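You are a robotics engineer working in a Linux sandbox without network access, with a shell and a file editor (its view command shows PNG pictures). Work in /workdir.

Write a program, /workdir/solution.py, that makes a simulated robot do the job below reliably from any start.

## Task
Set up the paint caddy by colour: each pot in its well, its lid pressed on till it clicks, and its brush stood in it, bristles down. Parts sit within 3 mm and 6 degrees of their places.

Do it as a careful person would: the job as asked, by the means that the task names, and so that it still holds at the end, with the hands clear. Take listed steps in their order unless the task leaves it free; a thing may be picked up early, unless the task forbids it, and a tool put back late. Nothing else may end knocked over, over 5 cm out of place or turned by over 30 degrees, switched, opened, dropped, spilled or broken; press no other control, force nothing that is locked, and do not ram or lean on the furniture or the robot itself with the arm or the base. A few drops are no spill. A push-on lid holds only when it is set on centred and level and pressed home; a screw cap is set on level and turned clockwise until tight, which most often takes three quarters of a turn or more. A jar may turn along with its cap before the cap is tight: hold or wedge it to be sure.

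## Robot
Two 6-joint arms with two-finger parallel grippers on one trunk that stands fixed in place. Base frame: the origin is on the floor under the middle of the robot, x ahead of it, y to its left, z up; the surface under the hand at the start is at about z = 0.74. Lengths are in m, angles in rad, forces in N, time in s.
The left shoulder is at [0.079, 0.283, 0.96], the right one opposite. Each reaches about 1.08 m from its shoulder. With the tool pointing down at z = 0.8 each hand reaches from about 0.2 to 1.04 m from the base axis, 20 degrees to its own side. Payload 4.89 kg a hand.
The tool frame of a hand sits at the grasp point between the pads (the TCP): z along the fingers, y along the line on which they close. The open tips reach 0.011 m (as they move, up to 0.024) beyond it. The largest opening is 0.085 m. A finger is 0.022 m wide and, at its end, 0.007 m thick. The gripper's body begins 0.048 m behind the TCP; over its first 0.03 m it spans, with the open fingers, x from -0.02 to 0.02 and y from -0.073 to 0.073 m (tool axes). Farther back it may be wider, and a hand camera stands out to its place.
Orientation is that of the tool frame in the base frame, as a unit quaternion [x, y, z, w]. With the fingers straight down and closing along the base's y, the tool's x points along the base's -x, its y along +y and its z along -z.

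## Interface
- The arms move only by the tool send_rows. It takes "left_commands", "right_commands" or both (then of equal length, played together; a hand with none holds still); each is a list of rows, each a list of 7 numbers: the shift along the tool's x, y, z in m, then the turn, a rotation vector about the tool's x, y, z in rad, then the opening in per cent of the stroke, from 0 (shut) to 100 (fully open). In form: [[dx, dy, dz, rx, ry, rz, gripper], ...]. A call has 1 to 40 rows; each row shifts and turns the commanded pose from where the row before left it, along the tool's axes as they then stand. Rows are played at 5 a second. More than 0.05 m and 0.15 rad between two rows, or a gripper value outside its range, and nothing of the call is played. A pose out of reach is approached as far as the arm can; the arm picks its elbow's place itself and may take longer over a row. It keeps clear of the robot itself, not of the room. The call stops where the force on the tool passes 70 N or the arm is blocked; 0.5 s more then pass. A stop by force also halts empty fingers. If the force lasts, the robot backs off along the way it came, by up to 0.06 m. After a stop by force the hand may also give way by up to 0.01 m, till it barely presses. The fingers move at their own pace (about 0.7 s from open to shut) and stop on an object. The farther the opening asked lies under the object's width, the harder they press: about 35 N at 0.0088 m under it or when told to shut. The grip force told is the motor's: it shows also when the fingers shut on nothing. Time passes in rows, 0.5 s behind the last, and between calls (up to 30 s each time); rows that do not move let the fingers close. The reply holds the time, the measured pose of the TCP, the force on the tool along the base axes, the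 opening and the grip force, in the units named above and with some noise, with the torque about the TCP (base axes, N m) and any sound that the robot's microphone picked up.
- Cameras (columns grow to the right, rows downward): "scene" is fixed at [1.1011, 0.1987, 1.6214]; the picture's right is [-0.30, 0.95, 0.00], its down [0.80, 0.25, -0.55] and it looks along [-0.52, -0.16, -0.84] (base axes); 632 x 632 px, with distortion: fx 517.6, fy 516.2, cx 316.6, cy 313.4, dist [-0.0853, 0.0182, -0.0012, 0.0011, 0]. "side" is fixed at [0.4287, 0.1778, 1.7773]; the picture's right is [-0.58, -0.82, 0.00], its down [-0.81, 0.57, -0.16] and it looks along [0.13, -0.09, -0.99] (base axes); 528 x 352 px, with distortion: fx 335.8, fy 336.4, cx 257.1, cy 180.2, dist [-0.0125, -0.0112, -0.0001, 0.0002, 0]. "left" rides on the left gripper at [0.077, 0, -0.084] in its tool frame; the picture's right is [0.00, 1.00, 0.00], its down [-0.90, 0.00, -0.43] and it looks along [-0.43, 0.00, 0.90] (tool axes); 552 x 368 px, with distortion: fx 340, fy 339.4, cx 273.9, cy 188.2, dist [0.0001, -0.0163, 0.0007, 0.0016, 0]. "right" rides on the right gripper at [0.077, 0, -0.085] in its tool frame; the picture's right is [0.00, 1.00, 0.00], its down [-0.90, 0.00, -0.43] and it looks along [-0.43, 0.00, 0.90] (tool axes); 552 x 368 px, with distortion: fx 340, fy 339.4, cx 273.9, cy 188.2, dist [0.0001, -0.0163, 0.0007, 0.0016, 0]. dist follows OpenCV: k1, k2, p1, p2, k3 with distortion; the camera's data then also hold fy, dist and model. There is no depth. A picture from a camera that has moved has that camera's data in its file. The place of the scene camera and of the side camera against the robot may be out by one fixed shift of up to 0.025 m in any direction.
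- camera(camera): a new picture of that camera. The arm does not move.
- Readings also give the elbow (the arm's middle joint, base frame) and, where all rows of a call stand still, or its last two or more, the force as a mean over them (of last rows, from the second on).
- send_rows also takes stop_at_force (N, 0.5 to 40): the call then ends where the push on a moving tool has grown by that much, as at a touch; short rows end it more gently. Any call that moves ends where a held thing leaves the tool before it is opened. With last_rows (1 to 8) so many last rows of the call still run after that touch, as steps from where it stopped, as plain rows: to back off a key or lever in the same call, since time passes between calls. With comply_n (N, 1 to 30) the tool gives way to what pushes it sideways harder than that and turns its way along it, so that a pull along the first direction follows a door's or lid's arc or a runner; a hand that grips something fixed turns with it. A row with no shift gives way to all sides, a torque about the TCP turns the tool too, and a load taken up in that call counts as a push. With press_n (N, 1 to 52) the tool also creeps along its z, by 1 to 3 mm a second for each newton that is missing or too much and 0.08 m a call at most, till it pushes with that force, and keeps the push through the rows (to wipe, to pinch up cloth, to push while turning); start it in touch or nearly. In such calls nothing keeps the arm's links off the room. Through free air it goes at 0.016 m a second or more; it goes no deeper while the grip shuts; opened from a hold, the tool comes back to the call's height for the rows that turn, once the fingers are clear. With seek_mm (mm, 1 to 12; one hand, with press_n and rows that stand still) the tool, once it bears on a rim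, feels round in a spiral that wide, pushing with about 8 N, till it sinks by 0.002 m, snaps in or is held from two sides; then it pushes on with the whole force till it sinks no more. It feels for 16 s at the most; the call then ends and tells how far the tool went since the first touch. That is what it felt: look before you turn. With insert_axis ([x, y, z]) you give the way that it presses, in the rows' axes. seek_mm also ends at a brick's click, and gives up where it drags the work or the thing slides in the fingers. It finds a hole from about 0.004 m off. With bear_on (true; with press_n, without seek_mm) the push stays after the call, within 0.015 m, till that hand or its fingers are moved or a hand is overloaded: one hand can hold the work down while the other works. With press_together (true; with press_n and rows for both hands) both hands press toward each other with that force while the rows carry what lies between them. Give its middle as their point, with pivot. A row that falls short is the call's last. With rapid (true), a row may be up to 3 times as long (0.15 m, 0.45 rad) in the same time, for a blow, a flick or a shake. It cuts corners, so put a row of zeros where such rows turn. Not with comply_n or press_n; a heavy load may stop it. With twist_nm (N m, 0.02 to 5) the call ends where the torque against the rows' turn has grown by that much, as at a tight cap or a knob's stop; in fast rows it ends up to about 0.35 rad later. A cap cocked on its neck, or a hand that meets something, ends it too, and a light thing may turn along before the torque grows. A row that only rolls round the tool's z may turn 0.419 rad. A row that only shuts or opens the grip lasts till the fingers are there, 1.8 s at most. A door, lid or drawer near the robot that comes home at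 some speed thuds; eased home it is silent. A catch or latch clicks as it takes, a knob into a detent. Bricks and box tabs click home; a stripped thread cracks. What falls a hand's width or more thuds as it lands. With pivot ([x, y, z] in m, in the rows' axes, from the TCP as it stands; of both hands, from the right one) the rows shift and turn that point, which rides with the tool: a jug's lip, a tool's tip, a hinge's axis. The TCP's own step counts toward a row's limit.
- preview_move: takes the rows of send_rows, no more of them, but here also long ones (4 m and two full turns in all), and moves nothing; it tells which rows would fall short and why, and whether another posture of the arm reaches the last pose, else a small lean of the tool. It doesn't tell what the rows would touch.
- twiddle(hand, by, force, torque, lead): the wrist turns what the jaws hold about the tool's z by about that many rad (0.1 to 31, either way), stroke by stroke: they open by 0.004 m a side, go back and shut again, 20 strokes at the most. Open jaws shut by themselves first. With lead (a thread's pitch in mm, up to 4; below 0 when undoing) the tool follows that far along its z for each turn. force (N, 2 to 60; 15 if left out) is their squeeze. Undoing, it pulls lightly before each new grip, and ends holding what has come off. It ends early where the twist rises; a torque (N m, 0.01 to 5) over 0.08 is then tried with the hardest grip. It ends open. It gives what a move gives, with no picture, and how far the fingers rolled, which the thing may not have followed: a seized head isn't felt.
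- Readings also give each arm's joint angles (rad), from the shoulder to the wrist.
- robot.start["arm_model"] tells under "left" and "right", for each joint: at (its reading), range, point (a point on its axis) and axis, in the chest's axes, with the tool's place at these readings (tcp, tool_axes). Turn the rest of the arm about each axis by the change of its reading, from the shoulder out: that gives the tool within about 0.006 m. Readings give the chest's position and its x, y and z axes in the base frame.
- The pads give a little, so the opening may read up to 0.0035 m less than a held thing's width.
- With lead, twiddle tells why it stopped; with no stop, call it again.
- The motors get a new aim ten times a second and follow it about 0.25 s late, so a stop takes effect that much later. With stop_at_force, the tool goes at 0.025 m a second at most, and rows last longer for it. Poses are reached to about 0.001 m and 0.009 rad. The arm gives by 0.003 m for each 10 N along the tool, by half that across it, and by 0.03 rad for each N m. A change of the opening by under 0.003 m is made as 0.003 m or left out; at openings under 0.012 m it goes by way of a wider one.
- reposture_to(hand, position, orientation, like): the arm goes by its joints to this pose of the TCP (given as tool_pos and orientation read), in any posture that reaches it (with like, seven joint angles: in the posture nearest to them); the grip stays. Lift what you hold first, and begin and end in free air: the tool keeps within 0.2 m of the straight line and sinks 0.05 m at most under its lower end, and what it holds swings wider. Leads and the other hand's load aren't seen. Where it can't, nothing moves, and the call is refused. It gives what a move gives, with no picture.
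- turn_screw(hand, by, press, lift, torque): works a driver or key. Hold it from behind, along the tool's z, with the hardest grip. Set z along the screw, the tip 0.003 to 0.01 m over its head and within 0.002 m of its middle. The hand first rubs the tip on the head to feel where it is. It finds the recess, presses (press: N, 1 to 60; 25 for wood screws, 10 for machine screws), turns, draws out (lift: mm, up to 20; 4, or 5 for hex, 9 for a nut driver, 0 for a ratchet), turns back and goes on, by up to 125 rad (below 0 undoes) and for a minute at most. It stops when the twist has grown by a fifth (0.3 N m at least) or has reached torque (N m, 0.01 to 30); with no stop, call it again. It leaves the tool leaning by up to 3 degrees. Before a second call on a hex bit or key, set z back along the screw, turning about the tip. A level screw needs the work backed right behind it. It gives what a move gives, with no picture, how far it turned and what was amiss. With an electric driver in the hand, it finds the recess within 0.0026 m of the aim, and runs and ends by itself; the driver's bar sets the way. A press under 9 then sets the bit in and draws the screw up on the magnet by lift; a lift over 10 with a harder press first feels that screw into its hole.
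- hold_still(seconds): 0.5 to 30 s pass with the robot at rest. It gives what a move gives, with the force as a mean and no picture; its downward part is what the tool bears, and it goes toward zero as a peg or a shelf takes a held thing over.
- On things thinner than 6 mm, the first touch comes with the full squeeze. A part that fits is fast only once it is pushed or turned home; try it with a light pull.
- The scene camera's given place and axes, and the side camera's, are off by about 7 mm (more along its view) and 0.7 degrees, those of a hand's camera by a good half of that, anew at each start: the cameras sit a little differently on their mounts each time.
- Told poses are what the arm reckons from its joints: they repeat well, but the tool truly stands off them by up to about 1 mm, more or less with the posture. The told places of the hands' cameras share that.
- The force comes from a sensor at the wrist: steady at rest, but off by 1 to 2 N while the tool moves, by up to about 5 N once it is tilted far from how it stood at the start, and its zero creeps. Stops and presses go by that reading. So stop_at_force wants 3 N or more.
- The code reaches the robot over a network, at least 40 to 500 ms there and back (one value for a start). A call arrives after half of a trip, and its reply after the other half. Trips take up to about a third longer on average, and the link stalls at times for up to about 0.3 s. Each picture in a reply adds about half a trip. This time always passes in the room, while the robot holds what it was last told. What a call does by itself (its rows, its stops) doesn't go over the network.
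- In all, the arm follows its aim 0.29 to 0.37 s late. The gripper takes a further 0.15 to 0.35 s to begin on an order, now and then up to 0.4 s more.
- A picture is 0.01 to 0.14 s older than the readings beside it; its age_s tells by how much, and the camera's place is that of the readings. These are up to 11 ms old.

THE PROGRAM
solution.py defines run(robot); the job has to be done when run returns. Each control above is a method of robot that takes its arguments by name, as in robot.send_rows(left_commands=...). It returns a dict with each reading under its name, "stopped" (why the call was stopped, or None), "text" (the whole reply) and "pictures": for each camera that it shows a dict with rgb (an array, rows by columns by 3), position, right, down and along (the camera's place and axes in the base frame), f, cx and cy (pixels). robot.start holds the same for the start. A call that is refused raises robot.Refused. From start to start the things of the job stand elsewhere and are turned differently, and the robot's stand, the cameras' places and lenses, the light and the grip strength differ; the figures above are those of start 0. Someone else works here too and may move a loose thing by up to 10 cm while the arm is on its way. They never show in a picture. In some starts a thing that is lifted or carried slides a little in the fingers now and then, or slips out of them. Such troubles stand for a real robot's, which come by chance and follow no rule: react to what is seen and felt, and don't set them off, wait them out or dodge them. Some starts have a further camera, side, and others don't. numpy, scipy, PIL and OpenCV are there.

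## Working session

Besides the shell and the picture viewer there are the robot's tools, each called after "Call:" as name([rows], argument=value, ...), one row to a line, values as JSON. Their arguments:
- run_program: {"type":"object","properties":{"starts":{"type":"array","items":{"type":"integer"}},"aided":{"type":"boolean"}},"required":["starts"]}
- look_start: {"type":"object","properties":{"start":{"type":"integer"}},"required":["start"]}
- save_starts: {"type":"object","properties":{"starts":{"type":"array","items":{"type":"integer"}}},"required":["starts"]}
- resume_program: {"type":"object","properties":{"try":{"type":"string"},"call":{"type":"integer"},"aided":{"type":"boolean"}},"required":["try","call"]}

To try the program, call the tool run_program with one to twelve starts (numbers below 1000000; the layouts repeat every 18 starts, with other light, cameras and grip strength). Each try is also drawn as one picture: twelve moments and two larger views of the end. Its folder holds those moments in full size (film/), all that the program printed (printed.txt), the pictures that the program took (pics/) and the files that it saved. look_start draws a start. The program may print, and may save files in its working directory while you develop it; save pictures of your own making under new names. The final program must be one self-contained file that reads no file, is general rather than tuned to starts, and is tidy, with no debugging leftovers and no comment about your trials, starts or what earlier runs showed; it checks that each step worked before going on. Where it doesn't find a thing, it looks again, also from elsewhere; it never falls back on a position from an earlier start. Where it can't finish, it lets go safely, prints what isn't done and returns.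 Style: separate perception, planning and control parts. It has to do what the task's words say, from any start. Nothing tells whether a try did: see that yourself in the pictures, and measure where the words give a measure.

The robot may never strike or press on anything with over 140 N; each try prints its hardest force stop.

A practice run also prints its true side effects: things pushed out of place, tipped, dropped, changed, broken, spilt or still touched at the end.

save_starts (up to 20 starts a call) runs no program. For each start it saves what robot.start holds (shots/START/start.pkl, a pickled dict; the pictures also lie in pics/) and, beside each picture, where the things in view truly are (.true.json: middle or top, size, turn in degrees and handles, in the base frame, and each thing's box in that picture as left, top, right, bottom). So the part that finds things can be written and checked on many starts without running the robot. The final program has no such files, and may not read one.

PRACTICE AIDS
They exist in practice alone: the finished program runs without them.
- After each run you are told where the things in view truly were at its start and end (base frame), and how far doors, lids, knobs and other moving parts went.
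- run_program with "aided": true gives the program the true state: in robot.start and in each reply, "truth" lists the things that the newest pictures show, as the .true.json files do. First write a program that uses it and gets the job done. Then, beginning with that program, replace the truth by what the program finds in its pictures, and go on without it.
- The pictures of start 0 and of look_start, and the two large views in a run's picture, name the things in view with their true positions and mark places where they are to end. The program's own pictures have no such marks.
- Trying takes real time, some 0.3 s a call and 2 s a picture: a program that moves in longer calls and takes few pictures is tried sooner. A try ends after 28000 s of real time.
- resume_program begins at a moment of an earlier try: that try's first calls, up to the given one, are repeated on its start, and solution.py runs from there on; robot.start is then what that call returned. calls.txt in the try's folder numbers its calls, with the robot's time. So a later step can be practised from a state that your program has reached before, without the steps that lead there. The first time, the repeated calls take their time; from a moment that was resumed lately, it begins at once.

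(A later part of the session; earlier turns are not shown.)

```bash
cd /workdir; cat src/a_model.py; cat build.sh
```

```text
"""Set up the paint caddy by colour: pots into their wells, lids clicked on, brushes stood in.

The file has four parts: the model of the things, perception, planning and control.
Lengths are in metres, angles in radians, forces in newtons; all places are in the base frame.
"""

from contextlib import suppress
from copy import copy
from dataclasses import dataclass, field, replace
from itertools import product

import cv2
import numpy as np
from scipy.spatial.transform import Rotation

# =============================================================================================
# Model
# =============================================================================================

UP = np.array([0.0, 0.0, 1.0])
TABLE_Z = 0.74
COLOURS = ("red", "yellow", "blue", "orange", "green")

CADDY_HALF_SIZE = (0.135, 0.080)
CADDY_HEIGHT = 0.026
RING_RADIUS = 0.034
RACK_HALF_SIZE = (0.112, 0.021)
RACK_HEIGHT = 0.046
RACK_FLOOR = 0.006
CAMERA = np.array([0.077, 0.0, -0.085])


class Trouble(Exception):
    """A step did not go as planned."""


@dataclass(frozen=True, eq=False)
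class Shape:
    """A round part. Heights count from its foot along its axis."""

    name: str
    height: float
    radius: float
    profile: tuple      # (radius, height) corners of its coloured outside, from the foot up
    mouths: tuple       # (radius, height, normal of the face round it) of each dark opening
    grip_height: float  # where the pads take it
    seat: float         # height of its foot over the table once it is in place


POT = Shape("pot", 0.055, 0.025, ((0.0235, 0.0), (0.025, 0.0015), (0.025, 0.055)),
            ((0.023, 0.055, (0.0, 1.0)),), 0.043, 0.006)
LID = Shape("lid", 0.022, 0.0285, ((0.0285, 0.0), (0.0284, 0.0198), (0.0262, 0.022)),
            ((0.007, 0.013, (-0.64, 0.77)), (0.007, 0.0005, (0.0, -1.0)), (0.0257, 0.0, (0.0, -1.0))),
            0.0145, 0.053)
BRUSH = Shape("brush", 0.142, 0.0085,
              ((0.0058, 0.047), (0.0057, 0.076), (0.0083, 0.1), (0.0083, 0.135), (0.0049, 0.142)),
              (), 0.121, 0.009)
STACK = (POT, LID, BRUSH)
ALL_KEYS = [(shape, colour) for shape in STACK for colour in COLOURS]
RING = Shape("ring", 0.0, RING_RADIUS, (), (), 0.0, CADDY_HEIGHT)


@dataclass(frozen=True, eq=False)
class Pose:
    """Place and axes (as columns) of a tool, or arrays of them."""

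    position: np.ndarray
    axes: np.ndarray

    def __getitem__(self, index):
        return Pose(self.position[index], self.axes[index])

    def shifted(self, by):
        position = self.position + by
        return Pose(position, np.broadcast_to(self.axes, position.shape + (3,)))

    def turned(self, turn, about):
        return Pose(about + turn @ (self.position - about), turn @ self.axes)

    def to_base(self, points):
        return self.position[..., None, :] + points @ np.swapaxes(self.axes, -1, -2)

    def to_tool(self, points):
        return (points - self.position[..., None, :]) @ self.axes


@dataclass(frozen=True, eq=False)
class Solid:
    """A box, or a cylinder along its third axis."""

    centre: np.ndarray
    axes: np.ndarray
    half_size: tuple
    cylinder: bool = False

    def distance(self, points):
        local = np.abs((points - self.centre) @ self.axes)
        if self.cylinder:
            local = np.stack([norm(local[..., :2]), local[..., 2]], axis=-1)
        beyond = local - self.half_size
        return norm(np.maximum(beyond, 0)) + np.minimum(beyond.max(axis=-1), 0)


@dataclass(frozen=True, eq=False)
class Part:
    """A pot, lid or brush somewhere."""

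    shape: Shape
    colour: str
    foot: np.ndarray
    axis: np.ndarray = field(default_factory=UP.copy)

    def __str__(self):
        return f"{self.colour} {self.shape.name}"

    @property
    def key(self):
        return self.shape, self.colour

    @property
    def middle(self):
        return self.at(self.shape.height / 2)

    @property
    def tilt(self):
        return angle_between(self.axis, UP)

    @property
    def lowest(self):
        ends = min(self.foot[2], self.at(self.shape.height)[2])
        return max(ends - self.shape.radius * np.sin(self.tilt), TABLE_Z)

    @property
    def solid(self):
        return Solid(self.middle, turn_onto(UP, self.axis),
                     (self.shape.radius, self.shape.height / 2), cylinder=True)

    def at(self, height):
        return self.foot + height * self.axis

    def matches(self, other, shift, turn):
        return norm(self.middle - other.middle) < shift and angle_between(self.axis, other.axis) < turn

    def carried(self, start, end):
        """Where the part gets to when a tool that holds it goes from start to end."""
        turn = end.axes @ start.axes.T
        return replace(self, foot=end.position + turn @ (self.foot - start.position),
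                       axis=turn @ self.axis)


def endwise(part, axes):
    """Whether a tool with these axes closes on a part's ends rather than on its sides."""
    return abs(dot(part.axis, axes[:, 1])) > 0.7


def span(part, axes):
    """A part's width between the pads of a tool with these axes."""
    return part.shape.height if endwise(part, axes) else 2 * part.shape.radius


def seen_end_on(part, tool):
    """Whether the camera on a tool looks along a brush, and so can't tell how it is held."""
    sight = unit(tool.position + tool.axes @ CAMERA - part.at(BRUSH.profile[0][1]))
    return part.shape is BRUSH and angle_between(sight, part.axis) < 0.25


def centred(part, tool):
    """A part as it sits once the pads have closed on it."""
    closing = tool.axes[:, 1]
    along = dot(part.axis, closing) * closing
    axis = unit(along if endwise(part, tool.axes) else part.axis - along)
    middle = part.middle - dot(part.middle - tool.position, closing) * closing
    return replace(part, foot=middle - part.shape.height / 2 * axis, axis=axis)


def dot(a, b):
    return np.sum(a * b, axis=-1)


def norm(v):
    return np.linalg.norm(v, axis=-1)


def unit(v):
    return v / (norm(v)[..., None] + 1e-12)


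def level(v):
    return v * [1.0, 1.0, 0.0]


def angle_between(a, b):
    return np.arccos(np.clip(dot(a, b), -1.0, 1.0))


def wrapped(angle):
    return (angle + np.pi) % (2 * np.pi) - np.pi


def turn_by(vector):
    return Rotation.from_rotvec(vector).as_matrix()


def vector_of(turn):
    return Rotation.from_matrix(turn).as_rotvec()


def turn_onto(a, b):
    """The least turn that takes direction a to direction b."""
    about = np.cross(a, b)
    if norm(about) < 1e-9:
        about = np.cross(a, [1.0, 0.0, 0.0])
    return turn_by(unit(about) * angle_between(a, b))


def circle(count):
    """Unit vectors evenly round the vertical."""
    angles = np.arange(count) * 2 * np.pi / count
    return np.stack([np.cos(angles), np.sin(angles), np.zeros(count)], axis=-1)


def grid(*ranges):
    return np.stack(np.meshgrid(*ranges, indexing="ij"), axis=-1).reshape(-1, len(ranges))


def block_round(points, half_size, height):
    """A box on the table, centred on some points and lying along them."""
    spread = level(points - points.mean(axis=0))
    along = np.linalg.svd(spread)[2][0]
    axes = np.column_stack([along, np.cross(UP, along), UP])
    local = points @ axes
    centre = level(axes @ (local.min(axis=0) + local.max(axis=0)) / 2)
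    return Solid(centre + (TABLE_Z + height / 2) * UP, axes, (*half_size, height / 2))


def tip_depth(width):
    """How far the finger tips reach beyond the TCP at an opening."""
    link = 0.057
    sine = 0.652 - (0.085 - width) / (2 * link)
    return 0.011 + link * (np.sqrt(1 - sine ** 2) - np.sqrt(1 - 0.652 ** 2))

#!/bin/bash
# usage: build.sh [dev [cut seed dropdict]]
cd /workdir
cat src/a_model.py src/b_see.py src/c_plan.py src/d_control.py > solution.py
if [ "$1" = dev ]; then sed "s/^_CUT=10; _SEED=1; _DROP={}/_CUT=${2:-10}; _SEED=${3:-1}; _DROP=dict(${4})/" dev/hooks.py >> solution.py; fi
python -c "import ast;ast.parse(open('solution.py').read())" && wc -l solution.py
```

```bash
cd /workdir; cat src/d_control.py
```

```text
# =============================================================================================
# Control
# =============================================================================================

STEPS = ((POT, ("red", "yellow", "blue")), (POT, ("green", "orange")), (LID, COLOURS),
         (BRUSH, COLOURS))
ENTRY_DEPTH = {POT: 0.02, LID: 0.008, BRUSH: 0.066}
PRESS_OPENING, PRESS_FORCE = 0.036, 36
NUDGES = 0.0018 * np.vstack([np.zeros((2, 3)), circle(4)])
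ATTEMPTS = 9
MOST_ROWS = 40
CAME_FREE = "left the tool"


class Lost(Trouble):
    """A part is not where it was thought to be."""

    def __init__(self, part, how):
        super().__init__(f"the {part} {how}")
        self.part = part


class Stuck(Trouble):
    """A part is not to be had as things stand."""


class Hand:
    """Moves one arm, works its gripper, takes its pictures and listens for clicks."""

    def __init__(self, robot, side):
        self.robot, self.side, self.arm = robot, side, Arm(side)
        self.mount = np.zeros(6)
        self.held = self.taken_from = None
        self.clicked = False
        self._read(robot.start)
        self.opening = min(self.width, FULL_OPENING)
        self.view = View(robot.start["pictures"][side], self.pose, self.width, self.mount)

    def _read(self, reply):
        pose = Pose(np.array(reply[f"{self.side}_tool_pos"], float),
                    Rotation.from_quat(reply[f"{self.side}_orientation"]).as_matrix())
        if self.held:
            self.held = self.held.carried(self.pose, pose)
        self.pose = pose
        self.width = reply[f"{self.side}_width"]

    def _listen(self, reply):
        heard = [line for line in reply["text"].splitlines() if line.startswith("heard")]
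        self.clicked |= any("snap" in line or "click" in line for line in heard)

    def _send(self, steps, **options):
        """Play steps; gives why the call was stopped, or an empty text."""
        rows = [[*map(float, step), 100 * self.opening / FULL_OPENING] for step in steps]
        reply = self.robot.send_rows(**{f"{self.side}_commands": rows}, **options)
        self._read(reply)
        self._listen(reply)
        stopped = reply["stopped"] or ""
        if self.held and (CAME_FREE in stopped or self.width < 0.55 * span(self.held, self.pose.axes)):
            part, self.held = self.held, None
            raise Lost(part, "has slipped out of the fingers")
        return stopped

    def advance(self, goal, step, **options):
        """Go straight toward goal; gives whether something stopped the move."""
        for _ in range(8):
            path = self.arm.sweep(self.pose, goal, step)
            inverse = np.swapaxes(path.axes[:-1], 1, 2)
            steps = np.c_[(inverse @ np.diff(path.position, axis=0)[..., None])[..., 0],
                          vector_of(inverse @ path.axes[1:])]
            stopped = self._send(steps[:MOST_ROWS], **options)
            if CAME_FREE not in stopped and (stopped or len(steps) <= MOST_ROWS):
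                break
        return bool(stopped)

    def move(self, goal, **options):
        """Go straight to goal through free air."""
        for _ in range(2):
            if self.advance(goal, 0.03 if self.held else 0.045, **options):
                raise Trouble(f"the {self.side} hand has met something on its way")
            if self.is_at(goal, 0.004, 0.03):
                return
        raise NoWay(f"the {self.side} hand does not reach where it is sent")

    def is_at(self, pose, shift, turn):
        return (norm(pose.position - self.pose.position) < shift
                and norm(vector_of(pose.axes @ self.pose.axes.T)) < turn)

    def rise(self, height):
        """Go straight up, as far as the arm reaches."""
        poses = self.pose.shifted(np.outer(np.linspace(0, height, 12), UP))
        self.move(poses[max(np.isfinite(self.arm.strain(poses)).sum(), 2) - 1])

    def back_off(self, height=0.05):
        """Rise, but no farther than till the hand is well over all things on the table."""
        height = min(height, TABLE_Z + 0.26 - self.pose.position[2])
        if height > 0.005:
            self.rise(height)

    def travel(self, goal, solids):
        for corner in plan_route(self.arm, self.pose, goal, self.width, self.held, solids):
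            if not self.is_at(corner, 0.002, 0.015):
                self.move(corner)

    def withdraw(self, solids):
        """Go to rest; where no way can be planned, go straight there from high up."""
        try:
            self.travel(self.arm.rest, solids)
        except NoWay:
            self.back_off(0.2)
            self.move(self.arm.rest)

    def set_opening(self, opening):
        if opening != self.opening:
            self.opening = opening
            self._send(np.zeros((1, 6)))

    def release(self):
        part, self.held = self.held, None
        self.set_opening(opening_for(part, self.pose.axes))

    def look(self):
        reply = self.robot.camera(camera=self.side)
        self._listen(reply)
        self.view = View(reply["pictures"][self.side], self.pose, self.width, self.mount,
                         self.view.white)
        return self.view

    def look_at_held(self):
        """Take a picture and measure how the part sits in the fingers."""
        view = self.look()
        held = find_held(view, self.held)
        if held is None:
            raise Trouble(f"the {self.held} can't be made out in the fingers")
        self.held = held
        view.hide(held)
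        return view


class Job:
    """Sets up the caddy, one part after the other."""

    def __init__(self, robot):
        self.hands = [Hand(robot, side) for side in ("left", "right")]
        self.mishaps = (Trouble, robot.Refused)
        self.scene = Scene()
        self.active = None
        self.last_seen = {}
        self.surveys = 0

    # ---- looking round ----

    def begin(self):
        """Lift both hands to their rests, then find everything."""
        for hand in self.hands:
            hand.set_opening(FULL_OPENING)
            hand.move(hand.pose.shifted(max(1.12 - hand.pose.position[2], 0.005) * UP))
        for hand in self.hands:
            hand.move(hand.arm.rest)
        for _ in range(3):
            self.scene.note_layout(self.survey())
            if len(self.scene.wells) == len(COLOURS) and len(self.scene.loose) == len(ALL_KEYS):
                break
        if len(self.scene.wells) < len(COLOURS):
            raise Trouble("the caddy was not found")

    def use(self, hand):
        """Make room for a hand by sending the other one to its rest."""
        if self.active not in (None, hand):
            self.active.withdraw(self.scene.solids())
        self.active = hand

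    def look_from(self, hand, poses, solids):
        """Pictures from those of the poses to which there is a way."""
        self.use(hand)
        views = []
        for pose in poses:
            with suppress(NoWay):
                hand.travel(pose, solids)
                hand.set_opening(FULL_OPENING)
                views.append(hand.look())
        if len(views) < 3:
            raise NoWay("there is no way to look from enough sides")
        return views

    def survey(self):
        """Pictures of the whole table from high up, each time from other places."""
        self.surveys += 1
        return [view for hand in sorted(self.hands, key=lambda hand: hand is not self.active)
                for view in self.look_from(hand, survey_poses(hand.arm, self.surveys - 1),
                                           self.scene.solids())]

    def look_round(self, place, count=4):
        """Pictures of a place from several sides."""
        hand = min(self.hands, key=lambda hand: norm(place - hand.arm.base)
                   + 0.08 * (hand is not self.active))
        solids = self.scene.solids()
        unseen = Solid(place, np.eye(3), (0.06, 0.04), cylinder=True)
        return self.look_from(hand, plan_look_round(hand.arm, place, solids + [unseen], count), solids)

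    def calibrate(self, hand):
        """Find how the hand's camera really sits on its mount, from the caddy's rings."""
        scene = self.scene
        for _ in range(3):
            poses = plan_look_round(hand.arm, scene.caddy.centre + 0.013 * UP, scene.solids(), 6)
            views = self.look_from(hand, poses, scene.solids())
            scene.note_caddy(views[-1])
            mount, wells, confirmed = calibrate(views, scene.wells)
            if confirmed.min() > 0.7:
                hand.mount, scene.wells = mount, wells
                return
        print(f"The {hand.side} camera could not be calibrated.")

    def search(self, key):
        """Find a part in whatever pose: round where it was last, and then all over the table."""
        scene = self.scene
        scene.forget(key)
        places = [self.last_seen.pop(key)] if key in self.last_seen else []
        surveyed = False
        for _ in range(6):
            if not places and not surveyed:
                views, surveyed = self.survey(), True
                scene.note_loose(views, list(scene.loose), anywhere=True)
                places = scene.find_roughly(views, key) + [scene.goal(*key).middle]
            if not places:
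                break
            place = places.pop(0)
            place = level(place) + min(place[2], TABLE_Z + 0.04) * UP
            views = self.look_round(place)
            scene.note_loose(views, list(scene.loose))
            part = scene.find_exactly(views, key, place)
            if part:
                scene.note(part)
                return
            places = [other for other in scene.find_roughly(views, key)[:1]
                      if norm(level(other - place)) > 0.04] + places
        raise Stuck(f"the {key[1]} {key[0].name} was not found")

    # ---- taking a part ----

    def choose_hand(self, part, plan):
        """The hand for which a planner finds the cheaper way, and that way."""
        options = [(hand, *plan(hand.arm, part, self.scene)) for hand in self.hands]
        hand, cost, *way = min(options, key=lambda o: o[1] + 0.3 * (o[0] is not self.active))
        if np.isinf(cost):
            self.last_seen[part.key] = part.middle
            raise Stuck(f"the {part} can't be gripped where it was seen")
        self.use(hand)
        return hand, *way

    def hover(self, key):
        """Bring a hand over a loose part till a picture confirms the plan; gives hand and grip."""
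        scene, shape = self.scene, key[0]
        for _ in range(4):
            before = dict(scene.loose)
            hand, grip = self.choose_hand(before[key], plan_grip)
            opening = opening_for(before[key], grip.axes)
            points = points_round(before[key].at(shape.height), shape.radius + 0.012, shape.height / 2)
            viewpoint = plan_viewpoint(hand.arm, hand.view, grip, (0.09, 0.11, 0.14), points,
                                       opening, None, scene.solids())
            hand.travel(viewpoint, scene.solids())
            hand.set_opening(opening)
            if key not in scene.note_loose([hand.look()], list(scene.loose)):
                raise Lost(before[key], "is not where it was")
            if all(norm(scene.loose[k].foot - before[k].foot) < 0.012 for k in before):
                return hand, grip_pose(scene.loose[key], grip.axes)
        raise Trouble(f"the {scene.loose[key]} does not stay put")

    def grasp(self, hand, part, grip):
        """Come down round a part, see that it is still there, close on it and lift it."""
        shape, width = part.shape, span(part, grip.axes)
        over = part_corners(part)[:, 2].max() + 0.03 - (grip.position[2] - tip_depth(hand.width))
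        hand.travel(grip.shifted(over * UP), self.scene.solids())
        hand.set_opening(width + FINGER_PLAY)
        for height in (0.006, 0.0):
            if hand.advance(grip.shifted(height * UP), 0.045, stop_at_force=5):
                raise Lost(part, "or something else is in the fingers' way")
        seen = find_resting(hand.look(), part)
        if seen is None:
            raise Lost(part, "is no longer between the fingers")
        hand.set_opening(0.0)
        if not -0.004 < width - hand.width < 0.004 + 2 * (shape.radius - shape.profile[0][0]):
            hand.set_opening(width + FINGER_PLAY)
            raise Lost(part, "is not in the closed fingers")
        hand.held = hand.taken_from = centred(seen, hand.pose)
        self.scene.forget(part.key)
        hand.rise(0.06 if shape is BRUSH else 0.03)

    def retrieve(self, key):
        """Take up a stray part, and set it down more handily if it can't go to its place at once."""
        part = self.scene.astray[key]
        hand, grip, put, resting = self.choose_hand(part, plan_retrieval)
        self.grasp(hand, part, grip)
        if resting:
            self.set_down(hand, put, resting)

    def set_down(self, hand, put, resting):
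        """Lower the held part till it rests on something, let go and draw back."""
        depth = 0.06 if resting.shape is BRUSH else 0.025
        hand.travel(put.shifted(depth * UP), self.scene.solids())
        hand.held = find_held(hand.look(), hand.held) or hand.held
        put = delivery_pose(hand.pose, hand.held, resting)
        if not hand.advance(put.shifted(0.008 * UP), 0.004, stop_at_force=4):
            hand.advance(put.shifted(-0.004 * UP), 0.001, stop_at_force=4)
        if hand.pose.position[2] > put.position[2] + 0.02:
            hand.rise(0.03)
            raise Trouble(f"something is in the way of setting the {resting} down")
        self.last_seen[resting.key] = hand.held.middle
        hand.release()
        hand.rise(0.07)

    def put_back(self, hand):
        pose = plan_delivery(hand.arm, hand.pose, hand.held, hand.taken_from, self.scene.solids())
        self.set_down(hand, pose, hand.taken_from)

    # ---- putting it in its place ----

    def aim(self, hand):
        """Measure the held part and its place in one picture; gives the goal of the part."""
        scene, (shape, colour) = self.scene, hand.held.key
        for _ in range(4):
            goal, solids = scene.goal(shape, colour), scene.solids()
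            entry = replace(goal, foot=goal.at(ENTRY_DEPTH[shape]))
            pose = plan_delivery(hand.arm, hand.pose, hand.held, goal, solids)
            pose = pose.shifted(entry.foot - goal.foot)
            points = points_round(entry.foot, RING_RADIUS + 0.004 * (shape is POT))
            viewpoint = plan_viewpoint(hand.arm, hand.view, pose, (0.03, 0.045, 0.06, 0.09), points,
                                       hand.width, entry, solids)
            hand.travel(viewpoint, solids)
            seen = scene.note_caddy(hand.look_at_held())
            if colour not in seen:
                self.find_caddy(hand)
            elif norm(level(seen[colour] - goal.foot)) < 0.012 and hand.held.tilt < 0.1:
                return replace(goal, foot=level(seen[colour]) + goal.foot[2] * UP)
        raise Trouble(f"the place of the {hand.held} can't be made out")

    def find_caddy(self, hand):
        """Look for the caddy from higher up."""
        scene = self.scene
        for pose in survey_poses(hand.arm, 1)[::-1]:
            hand.travel(pose, scene.solids())
            if len(scene.note_caddy(hand.look_at_held())) > 1:
                return

    def line_up(self, hand, goal):
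        """Come down in steps till the part hangs just over its place; gives the final pose."""
        depth = ENTRY_DEPTH[goal.shape]
        seated = delivery_pose(hand.pose, hand.held, goal)
        hand.travel(seated.shifted((depth + 0.03) * UP), self.scene.solids())
        hand.move(seated.shifted((depth + 0.014) * UP), stop_at_force=5)
        for _ in range(3):
            for height in (0.009, 0.004):
                hand.move(seated.shifted((depth + height) * UP), stop_at_force=5)
            if norm(level(hand.held.foot - goal.foot)) < (0.001 if goal.shape is BRUSH else 0.0006):
                break
        return seated

    def insert(self, hand):
        """Lower a pot or a brush till it stands; where it catches, look again and try anew."""
        for nudge in NUDGES:
            goal = self.aim(hand)
            seated = self.line_up(hand, replace(goal, foot=goal.foot + nudge))
            caught = goal.shape is BRUSH and hand.advance(seated.shifted(0.01 * UP), 0.0025,
                                                          stop_at_force=6)
            if not caught and not hand.advance(seated.shifted(-0.011 * UP), 0.0012, stop_at_force=6):
                raise Trouble(f"the {goal} meets no floor in its place")
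            if hand.held.foot[2] - goal.foot[2] < 0.008:
                hand.release()
                return goal
            hand.rise(0.02)
        raise Trouble(f"the {hand.held} does not go into its place")

    def set_lid(self, hand, goal):
        """Set a lid on its pot, and let go of it if it sits level."""
        seated = self.line_up(hand, goal)
        hand.advance(seated.shifted(-0.005 * UP), 0.001, stop_at_force=10)
        if not hand.clicked:
            hand.look_at_held()
            if hand.held.tilt > 0.07 or hand.held.middle[2] - goal.middle[2] > 0.004:
                raise Trouble(f"the {goal} sits cocked on its pot")
        hand.release()

    def press_lid(self, hand, goal):
        """Press a lid home with both finger tips."""
        touch = press_pose(goal, hand.pose.axes, PRESS_OPENING)
        for _ in range(2):
            hand.rise(touch.position[2] + 0.015 - hand.pose.position[2])
            hand.set_opening(PRESS_OPENING)
            hand.move(touch.shifted(0.008 * UP), stop_at_force=5)
            hand.advance(touch.shifted(-0.022 * UP), 0.001, stop_at_force=PRESS_FORCE)
            if hand.clicked:
                return
        raise Lost(goal, "did not click")

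    def click_on(self, hand):
        goal = self.aim(hand)
        hand.clicked = False
        try:
            self.set_lid(hand, goal)
            self.press_lid(hand, goal)
        finally:
            if hand.clicked:
                self.scene.note_click(goal)
        return goal

    def confirm(self, hand, goal):
        """Draw back and check in a picture that the part stands in its place."""
        scene, shape = self.scene, goal.shape
        start = hand.pose
        scene.placed.add(goal.key)
        hand.rise(0.04)
        points = points_round(goal.at(shape.height), shape.radius + 0.012, shape.height / 2)
        for aside in (0.08, -0.08) if shape is BRUSH else (0.0, 0.04):
            viewpoint = plan_viewpoint(hand.arm, hand.view, start.shifted(aside * start.axes[:, 1]),
                                       (0.05, 0.07, 0.1), points, hand.width, None, scene.solids())
            hand.travel(viewpoint, scene.solids())
            if scene.shows_placed([hand.look()], goal):
                return
        if not scene.shows_placed(self.look_round(goal.at(0.04)), goal):
            raise Lost(goal, "does not stand in its place")

    # ---- the whole job ----

    def bring(self, key):
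        """Take a part toward its place, from whatever state it is in."""
        scene = self.scene
        missing = key in self.last_seen or not (self.active.held or scene.knows(key))
        if missing:
            self.search(key)
        if key in scene.astray:
            self.retrieve(key)
        elif key in scene.loose:
            hand, grip = self.choose_hand(scene.loose[key], plan_grip) if missing else self.hover(key)
            self.grasp(hand, scene.loose[key], grip)
        hand = self.active
        if hand.held:
            self.confirm(hand, self.click_on(hand) if key[0] is LID else self.insert(hand))

    def attempt(self, step, *arguments):
        """Run a step; gives the mishap that ended it, or None."""
        try:
            step(*arguments)
            return None
        except self.mishaps as mishap:
            print(f"Setback: {mishap}.")
            if isinstance(mishap, Lost):
                self.scene.forget(mishap.part.key)
                self.last_seen[mishap.part.key] = mishap.part.middle
            return mishap

    def install(self, key):
        """Keep at a part till it is in place, or till it seems better to leave it for later."""
        mishaps = []
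        for _ in range(ATTEMPTS):
            if key in self.scene.placed or sum(isinstance(m, Stuck) for m in mishaps) == 2:
                break
            mishaps.append(self.attempt(self.bring, key))
            if mishaps[-1]:
                self.attempt(self.active.back_off)
                if self.active.held and len(mishaps) % 2 == 0:
                    self.attempt(self.put_back, self.active)
        self.let_go()

    def let_go(self):
        hand = self.active
        if hand and hand.held and self.attempt(self.put_back, hand) and hand.held:
            hand.advance(hand.pose.shifted((TABLE_Z - hand.held.lowest) * UP), 0.004, stop_at_force=4)
            hand.release()
            hand.rise(0.07)

    def inspect(self):
        """Look at the finished caddy from several sides, and strike off what is not in place."""
        scene = self.scene
        views = self.look_round(scene.caddy.centre + 0.05 * UP, 5)
        for colour in COLOURS:
            shape = scene.top_shape(colour)
            if shape and not scene.shows_placed(views, scene.goal(shape, colour)):
                raise Lost(scene.goal(shape, colour), "is no longer in its place")

    def do(self):
        self.begin()
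        for hand in self.hands[::-1]:
            self.attempt(self.calibrate, hand)
        for _ in range(3):
            for shape, colours in STEPS:
                for colour in sorted(colours, key=lambda colour: -self.scene.wells[colour][0]):
                    if self.scene.top_shape(colour) is (None, *STACK)[STACK.index(shape)]:
                        self.install((shape, colour))
            if not self.attempt(self.inspect) and len(self.scene.placed) == len(ALL_KEYS):
                return

    def finish(self):
        self.attempt(self.let_go)
        self.attempt(self.use, None)
        missing = [f"{colour} {shape.name}" for shape, colour in ALL_KEYS
                   if (shape, colour) not in self.scene.placed]
        print("Not done: " + ", ".join(missing) + "." if missing else "The caddy is set up.")


def run(robot):
    job = Job(robot)
    job.attempt(job.do)
    job.finish()
```

```bash
cd /workdir; cat src/c_plan.py
```

```text
# =============================================================================================
# Planning
# =============================================================================================

ARM_BASE = np.array([0.06, 0.42, 0.96])
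ARM_OFFSET, WRIST_LINK, HAND_LENGTH = 0.134, 0.1, 0.242
LONGEST_STRETCH, ROLL_LIMIT = 0.806, 2.92
PAD_HALF_WIDTH, PAD_LENGTH, PAD_INSET, FINGER_THICKNESS = 0.011, 0.035, 0.010, 0.007
FULL_OPENING, FINGER_PLAY = 0.085, 0.017
LEANS = {POT: (0, -0.12, -0.24, -0.36, -0.48), LID: (0, -0.12, -0.24, -0.36, -0.48),
         BRUSH: (0, -0.15, -0.3, -0.45, -0.6, -0.7, -0.8)}
STEEPEST_LEAN = 0.92
STRAY_GRIP_HEIGHTS = {POT: (0.032,), LID: (0.011,), BRUSH: (0.121, 0.105, 0.09, 0.07, 0.045)}

TABLE = Solid(np.array([0.8, 0.0, TABLE_Z - 0.5]), np.eye(3), (1.0, 1.0, 0.5))
SIDE_LIMIT = Solid(np.array([0.6, 1.2, 1.0]), np.eye(3), (1.0, 0.5, 1.0))


class NoWay(Trouble):
    """The arm can't get there without touching something."""


def tool_axes(yaw, lean):
    """Fingers down, tipped toward the direction yaw by -lean about their closing line."""
    return (turn_by(np.multiply.outer(yaw, UP)) @ np.diag([-1.0, 1.0, -1.0])
            @ turn_by(np.multiply.outer(lean, [0.0, 1.0, 0.0])))


def hand_spheres(width):
    """Centres (tool frame) and radii of spheres that fill the gripper and its camera."""
    tip, half = tip_depth(width), width / 2
    finger = [(x, half + 0.0055, tip - back, 0.006)
              for x in (-0.005, 0.005) for back in (0.005, 0.016, 0.027, 0.038)]
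    finger += [(0, half + 0.017, tip - 0.05, 0.015), (0, half + 0.012, -0.065, 0.02),
               (0, 0.05, -0.088, 0.02), (0, 0.015, -0.07, 0.022), (0.08, 0.012, -0.099, 0.024)]
    body = [(-0.04, 0, -0.103, 0.024), (0, 0, -0.115, 0.042), (0, 0, -0.16, 0.042),
            (0.045, 0, -0.115, 0.025), (0, 0, -0.2, 0.045)]
    spheres = np.vstack([finger, np.multiply(finger, (1, -1, 1, 1)), body])
    return spheres[:, :3], spheres[:, 3]


def part_spheres(part):
    shape = part.shape
    if shape is BRUSH:
        heights = np.linspace(0.006, shape.height - 0.006, 9)
        return part.at(heights[:, None]), np.full(9, shape.radius + 0.001)
    return part.middle[None], np.array([np.hypot(shape.radius, 0.4 * shape.height)])


def crowding(clearance):
    return np.where(clearance > 0.001, 10 * np.exp(-np.maximum(clearance, 0) / 0.006), np.inf)


class Arm:
    """Where an arm can reach, and what it would touch there."""

    def __init__(self, side):
        self.sign = 1 if side == "left" else -1
        self.base = ARM_BASE * (1, self.sign, 1)
        self.rest = Pose(np.array([0.38, 0.42 * self.sign, 1.12]), tool_axes(0.0, 0.0))
        self.other_arm = Solid(np.array([0.2, -0.45 * self.sign, 1.3]), np.eye(3), (0.26, 0.15, 0.2))

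    def heading(self, wrist):
        span = level(wrist - self.base)
        return (np.arctan2(span[..., 1], span[..., 0])
                + self.sign * np.arcsin(np.minimum(ARM_OFFSET / norm(span), 1)))

    def posture(self, poses):
        """The arm's heading, its wrist's roll, and the three wrist joints from the hand back."""
        across, along = poses.axes[..., 0], poses.axes[..., 2]
        wrist = poses.position - HAND_LENGTH * along
        heading = self.heading(wrist)
        lateral = np.stack([-np.sin(heading), np.cos(heading), 0 * heading], axis=-1)
        back = unit(np.cross(lateral, along))
        roll = np.arctan2(dot(np.cross(across, back), along), dot(across, back))
        bend = wrist + WRIST_LINK * back
        return heading, roll, np.stack([wrist, bend, bend + self.sign * ARM_OFFSET * lateral], -2)

    def strain(self, poses):
        """How near these poses are to the arm's limits; infinite beyond them."""
        _, roll, joints = self.posture(poses)
        stretch = norm(joints[..., 2, :] - self.base)
        cost = (np.maximum(stretch - 0.76, 0) / 0.04) ** 2 + 0.15 * np.abs(roll)
        folded = norm(level(joints[..., 2, :] - self.base)) < 0.17
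        within = (stretch < LONGEST_STRETCH) & ~folded & (np.abs(roll) < ROLL_LIMIT)
        return np.where(within, cost, np.inf)

    def clearance(self, poses, spheres, solids):
        """The least gap between the solids and the wrist or some spheres fixed to the tool."""
        centres = np.concatenate([poses.to_base(spheres[0]), self.posture(poses)[2]], axis=-2)
        radii = np.r_[spheres[1], 0.062, 0.062, 0.062]
        return np.min([(solid.distance(centres) - radii).min(axis=-1)
                       for solid in solids + [self.other_arm, SIDE_LIMIT]], axis=0)

    def sweep(self, start, end, step):
        """Poses along the straight way from start to end that keeps the wrist within its range."""
        turn = end.axes @ start.axes.T
        *_, z, w = Rotation.from_matrix(turn).as_quat()
        wanted = sum(self.posture(end)[:2]) - sum(self.posture(start)[:2])
        twist = wanted + wrapped(2 * np.arctan2(z, w) - wanted)
        swing = vector_of(turn_by(-twist * UP) @ turn)
        shift = end.position - start.position
        count = int(max(norm(shift) / step, (abs(twist) + norm(swing)) / 0.14)) + 1
        shares = np.linspace(0, 1, count + 1)[:, None]
        return Pose(start.position + shares * shift,
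                    turn_by(shares * twist * UP) @ turn_by(shares * swing) @ start.axes)


def loaded_spheres(pose, width, held):
    """The hand's spheres and those of the part that it holds at this pose."""
    centres, radii = hand_spheres(width)
    if held is None:
        return centres, radii
    more_centres, more_radii = part_spheres(held)
    return np.vstack([centres, pose.to_tool(more_centres)]), np.r_[radii, more_radii]


def plan_route(arm, start, end, width, held, solids):
    """Corners of a way that goes straight up or down, across, and straight down or up.

    What is held goes no higher than it has to, so that it would not fall far.
    """
    spheres = loaded_spheres(start, width, held)
    ends = np.array([start.position[2], end.position[2]])
    sideways = unit(np.cross(UP, end.position - start.position))
    inward = unit(level(arm.base - (start.position + end.position) / 2))
    detours = [*np.outer((0, -0.05, 0.05, -0.1, 0.1, -0.2, 0.2), sideways), 0.15 * inward]
    heights = np.union1d(np.arange(ends.min(), ends.max() + 0.28, 0.015), ends)
    wanted = ends.min() if held else ends.max()
    options = sorted(product(heights, detours), key=lambda o: abs(o[0] - wanted) + 0.7 * norm(o[1]))
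    best, best_gap = None, 0.002
    for z, detour in options:
        first, last = (pose.shifted((z - pose.position[2]) * UP) for pose in (start, end))
        corners = [first, last]
        if detour.any():
            straight = arm.sweep(first, last, 0.01)
            corners.insert(1, straight[len(straight.position) // 2].shifted(detour))
        checked = [start] * int(z < ends[0]) + corners + [end] * int(z < ends[1])
        legs = [arm.sweep(a, b, 0.01) for a, b in zip(checked, checked[1:])]
        if all(np.isfinite(arm.strain(leg[1:])).all() for leg in legs):
            gap = min(arm.clearance(leg, spheres, solids + [TABLE]).min() for leg in legs)
            if gap > best_gap:
                best, best_gap = corners + [end], gap + 0.002
            if gap > 0.016:
                break
    if best is None:
        raise NoWay("there is no free way for the arm")
    return best


def opening_for(part, axes):
    return span(part, axes) + FINGER_PLAY


def grip_pose(part, axes, height=None):
    """The pose in which a tool with these axes takes a part at a height along it.

    The tips stay clear of what the part rests on, and of what its foot may be stood on.
    """
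    tip, half = tip_depth(span(part, axes)), opening_for(part, axes) / 2 + FINGER_THICKNESS
    depth = tip + 0.004 if endwise(part, axes) else tip - PAD_INSET
    pose = Pose(part.at(height or part.shape.grip_height) - depth * axes[:, 2], axes)
    floors = [(part.foot, part.axis)] * int(slant(pose, part) < 1.2) + [(part.lowest * UP, UP)]
    for origin, normal in floors:
        corners = pose.to_base(grid((-PAD_HALF_WIDTH, PAD_HALF_WIDTH), (-half, half), [tip]))
        pose = pose.shifted(max(0.0028 - dot(corners - origin, normal).min(), 0) * normal)
    return pose


def bite(pose, part):
    """The length of a part's side that lies between the pads."""
    x, _, z = pose.to_tool(part.at(np.arange(0, part.shape.height, 0.001)[:, None])).T
    inset = tip_depth(2 * part.shape.radius) - z
    return 0.001 * np.sum((np.abs(x) < PAD_HALF_WIDTH) & (inset > 0.0005) & (inset < PAD_LENGTH))


def slant(pose, part):
    """How far the tool is from coming straight onto the part's top."""
    return angle_between(-pose.axes[:, 2], part.axis)


def spins(pose, about):
    return pose.turned(turn_by(np.outer(np.arange(48) * np.pi / 24, UP)), about)


def awkwardness(arm, poses, width, solids):
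    """How hard it is for the open hand to come down to each of these poses and to leave it."""
    spheres = hand_spheres(width)
    gap = np.min([arm.clearance(poses.shifted(rise * UP), spheres, solids)
                  for rise in (0, 0.012, 0.025, 0.05, 0.08)], axis=0)
    strain = np.maximum(arm.strain(poses), arm.strain(poses.shifted(0.11 * UP)))
    cost = crowding(gap) + strain + 0.5 * np.isinf(arm.strain(poses.shifted(0.17 * UP)))
    return np.where(arm.clearance(poses, spheres, [TABLE]) > 0.002, cost, np.inf)


def best_spin(arm, pose, part, solids):
    """The cost and the pose of the least awkward turn of a grip about the vertical through a part."""
    poses = spins(pose, part.middle)
    cost = awkwardness(arm, poses, opening_for(part, pose.axes), solids)
    return cost.min(), poses[cost.argmin()]


def plan_grip(arm, part, scene):
    """The cost and the pose of the best grip on a part that also brings it to its goal."""
    goal, solids, options = scene.goal(*part.key), scene.solids(part.key), []
    for lean in LEANS[part.shape]:
        axes = tool_axes(0.0, lean)
        (take, pose), (put, _) = (best_spin(arm, grip_pose(p, axes), p, solids) for p in (part, goal))
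        options.append((take + put + 3 * abs(lean) - 0.8 * arm.sign * part.foot[1], pose))
    return min(options, key=lambda option: option[0])


def delivery_pose(pose, held, goal):
    """The nearest pose that brings what the tool holds at pose to the goal."""
    return pose.turned(turn_onto(held.axis, goal.axis), held.foot).shifted(goal.foot - held.foot)


def plan_delivery(arm, pose, held, goal, solids):
    cost, best = best_spin(arm, delivery_pose(pose, held, goal), goal, solids)
    if np.isinf(cost):
        raise Trouble(f"the {held} can't be brought to its place as it is held")
    return best


def stray_grips(arm, part, solids):
    """Costs and poses of the grips on a part in any pose, the best first."""
    shape, heading = part.shape, np.arctan2(part.axis[1], part.axis[0])
    yaws, leans, banks = grid((heading, heading + np.pi), np.linspace(-0.9, 0.9, 17),
                              np.arange(32) * np.pi / 16).T
    sidewise = turn_by(np.outer(banks, part.axis)) @ tool_axes(yaws, leans)
    sidewise = sidewise[(np.abs(sidewise[:, 2, 1]) < 0.4) & (sidewise[:, 2, 2] < -np.cos(STEEPEST_LEAN))]
    families = [[pose for pose in (grip_pose(part, axes, height) for axes in sidewise)
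                 if bite(pose, part) > 0.0075] for height in STRAY_GRIP_HEIGHTS[shape]]
    if shape is not BRUSH and abs(part.axis[2]) < 0.4:
        yaws, leans = grid((heading - np.pi / 2, heading + np.pi / 2), np.linspace(-0.6, 0.6, 7)).T
        ends = turn_onto(unit(level(part.axis)), part.axis) @ tool_axes(yaws, leans)
        families.append([grip_pose(part, axes, shape.height / 2) for axes in ends])
    options = []
    for rank, family in enumerate(families):
        if family:
            poses = Pose(np.array([p.position for p in family]), np.array([p.axes for p in family]))
            width = opening_for(part, family[0].axes)
            own = [arm.clearance(poses.shifted(rise * UP), hand_spheres(width), [part.solid])
                   for rise in (0, 0.012, 0.025)]
            cost = (awkwardness(arm, poses, width, solids) + rank + 8 * np.abs(poses.axes[:, 2, 1])
                    + angle_between(poses.axes[:, :, 2], -UP))
            options += zip(np.where(np.min(own, axis=0) > 0.002, cost, np.inf), family)
    return sorted((option for option in options if np.isfinite(option[0])), key=lambda o: o[0])


def free_spots(arm, solids, front):
    """Costs and places of some spots on the arm's side of the table that have room round them."""
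    spots = grid(np.arange(front + 0.06, 0.84, 0.02), arm.sign * np.arange(-0.16, 0.45, 0.02), [TABLE_Z])
    room = np.min([solid.distance(spots + 0.02 * UP) for solid in solids], axis=0)
    handy = np.array([0.62, 0.3 * arm.sign, TABLE_Z])
    cost = 30 * np.maximum(0.14 - room, 0) + 4 * norm(spots - handy)
    cost[room < 0.05] = np.inf
    chosen = []
    while len(chosen) < 3 and np.isfinite(cost.min()):
        chosen.append((cost.min(), spots[cost.argmin()]))
        cost[norm(spots - chosen[-1][1]) < 0.1] = np.inf
    return chosen


def plan_laying(arm, grip, part, spot, solids):
    """Lay a part on its side at a spot, turned so that it can then be taken from its top end.

    Gives the cost, the tool's pose and the part as it will lie.
    """
    shape, options = part.shape, []
    closing = unit(level(grip.axes[:, 1]))
    for axis in np.outer((1, -1), closing if endwise(part, grip.axes) else np.cross(closing, UP)):
        lying = replace(part, foot=spot + shape.radius * UP - shape.height / 2 * axis, axis=axis)
        put = delivery_pose(grip, part, lying)
        if angle_between(put.axes[:, 2], -UP) > STEEPEST_LEAN or dot(axis, part.axis) < -0.5:
            continue
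        heading = np.arctan2(axis[1], axis[0])
        retakes = [grip_pose(lying, tool_axes(heading + turn, lean), STRAY_GRIP_HEIGHTS[shape][0])
                   for turn, lean in ((0, np.pi / 4), (np.pi, -np.pi / 4))]
        retakes = [pose for pose in retakes if not seen_end_on(lying, pose)]
        putting, *retaking = (awkwardness(arm, spins(pose, spot), opening_for(lying, pose.axes), solids)
                              for pose in [put] + retakes)
        cost = putting + np.min(retaking, axis=0)
        put = spins(put, spot)[cost.argmin()]
        options.append((cost.min(), put, part.carried(grip, put)))
    return min(options, key=lambda option: option[0], default=(np.inf, None, None))


def plan_retrieval(arm, part, scene):
    """Plan to take up a stray part: to its goal at once, else to stand it, else to lay it anew.

    Gives the cost, the grip, and the tool's pose and the part's where it is set down on the way.
    """
    goal, solids = scene.goal(*part.key), scene.solids(part.key)
    grips, spots = stray_grips(arm, part, solids), free_spots(arm, solids, scene.front)
    options = [(np.inf, None, None, None)]
    from_top = [o for o in grips if slant(o[1], part) < STEEPEST_LEAN and not seen_end_on(part, o[1])]
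    for take, grip in from_top[:40]:
        angle = slant(grip, part)
        if dot(grip.position - part.foot, part.axis) > 0.1 if part.shape is BRUSH else angle < 0.3:
            cost, _ = best_spin(arm, delivery_pose(grip, part, goal), goal, solids)
            options.append((take + cost + 3 * angle, grip, None, None))
        elif part.shape is not BRUSH:
            for stay, spot in spots:
                standing = Part(*part.key, spot)
                cost, put = best_spin(arm, delivery_pose(grip, part, standing), standing, solids)
                options.append((take + cost + stay + 5, grip, put, standing))
    if min(option[0] for option in options) > 20:
        crosswise = [o for o in grips if abs(slant(o[1], part) - np.pi / 2) < STEEPEST_LEAN][:12]
        for (take, grip), (stay, spot) in product(crosswise, spots):
            cost, put, lying = plan_laying(arm, grip, part, spot, solids)
            options.append((take + cost + stay + 20, grip, put, lying))
    return min(options, key=lambda option: option[0])


def plan_viewpoint(arm, view, pose, rises, points, width, held, solids):
    """A pose a little over pose, and not that of the last view, from which the points are seen.

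    held is what the fingers hold, as it would be at pose.
    """
    ahead = unit(level(-pose.axes[:, 0]))
    offsets = grid(np.arange(-0.135, 0.061, 0.015), (0, -0.025, 0.025, -0.05, 0.05), rises)
    poses = pose.shifted(offsets @ [ahead, np.cross(UP, ahead), UP])
    in_sight = view.share_in_sight(poses, points, width, held and held.carried(pose, view.tool))
    gap = arm.clearance(poses, loaded_spheres(pose, width, held), solids + [TABLE])
    cost = (12 * (1 - np.minimum(in_sight, 0.85 if held else 1.0)) + crowding(gap - 0.004)
            + norm(offsets * (10, 14, 20 if held else 5))
            + 0.3 * arm.strain(poses) + 2 * (norm(poses.position - view.tool.position) < 0.02))
    if np.isinf(cost.min()):
        raise Trouble("there is no room to look from")
    return poses[cost.argmin()]


def points_round(centre, radius, depth=0.0):
    """A level circle round centre, its middle, and a point under it."""
    return np.vstack([centre + radius * circle(12), centre, centre - depth * UP])


def plan_look_round(arm, centre, solids, count):
    """Poses that look at centre from as different sides and distances as the arm can reach."""
    heading = arm.heading(centre)
    roll, lean, tip, distance = grid(np.arange(-1.8, 1.81, 0.3), (-0.25, 0, 0.35), (0, 0.25, 0.5),
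                                     (0.11, 0.15, 0.28)).T
    outward = np.array([np.sin(heading), -np.cos(heading), 0])
    axes = turn_by(np.outer(tip, outward)) @ tool_axes(heading + roll, lean)
    poses = Pose(centre - distance[:, None] * axes[:, :, 2], axes)
    steep = unit(poses.position + axes @ CAMERA - centre)[:, 2] > 0.72
    free = arm.clearance(poses, hand_spheres(FULL_OPENING), solids) > 0.035
    usable = np.flatnonzero(steep & free & np.isfinite(arm.strain(poses.shifted(0.04 * UP))))
    if len(usable) < count:
        raise Trouble("a place can't be looked at from enough sides")
    features = np.c_[axes[:, :, 0], 2.5 * axes[:, :, 2], 10 * distance][usable]
    chosen = [np.argmin(roll[usable] + distance[usable])]
    while len(chosen) < count:
        chosen.append(np.argmax(norm(features[:, None] - features[chosen]).min(axis=1)))
    return [poses[index] for index in sorted(usable[chosen], key=lambda index: roll[index])]


def survey_poses(arm, round_number):
    """Poses high over the arm's half of the table; each round looks from other places."""
    shift = (0.03, 0.04, 0.02) * np.sin(round_number * np.array([2.1, 1.3, 0.7]))
    stations = ((0.58, 0.33, 0.3), (0.68, 0.33, 0.0), (0.72, 0.29, -0.35), (0.72, 0.12, -0.35),
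                (0.64, 0.12, 0.12))
    return [Pose(np.array([x, arm.sign * y, 1.15]) + shift, tool_axes(0.0, lean))
            for x, y, lean in stations]


def press_pose(lid, axes, width):
    """The pose near these axes in which both finger tips, or their lower edges, touch a lid's top."""
    edge = -PAD_HALF_WIDTH * np.sign(axes[2, 0])
    if angle_between(axes[:, 2], -UP) < 0.09:
        axes, edge = turn_onto(axes[:, 2], -UP) @ axes, 0.0
    return Pose(lid.at(LID.height) - axes @ [edge, 0, tip_depth(width)], axes)
```

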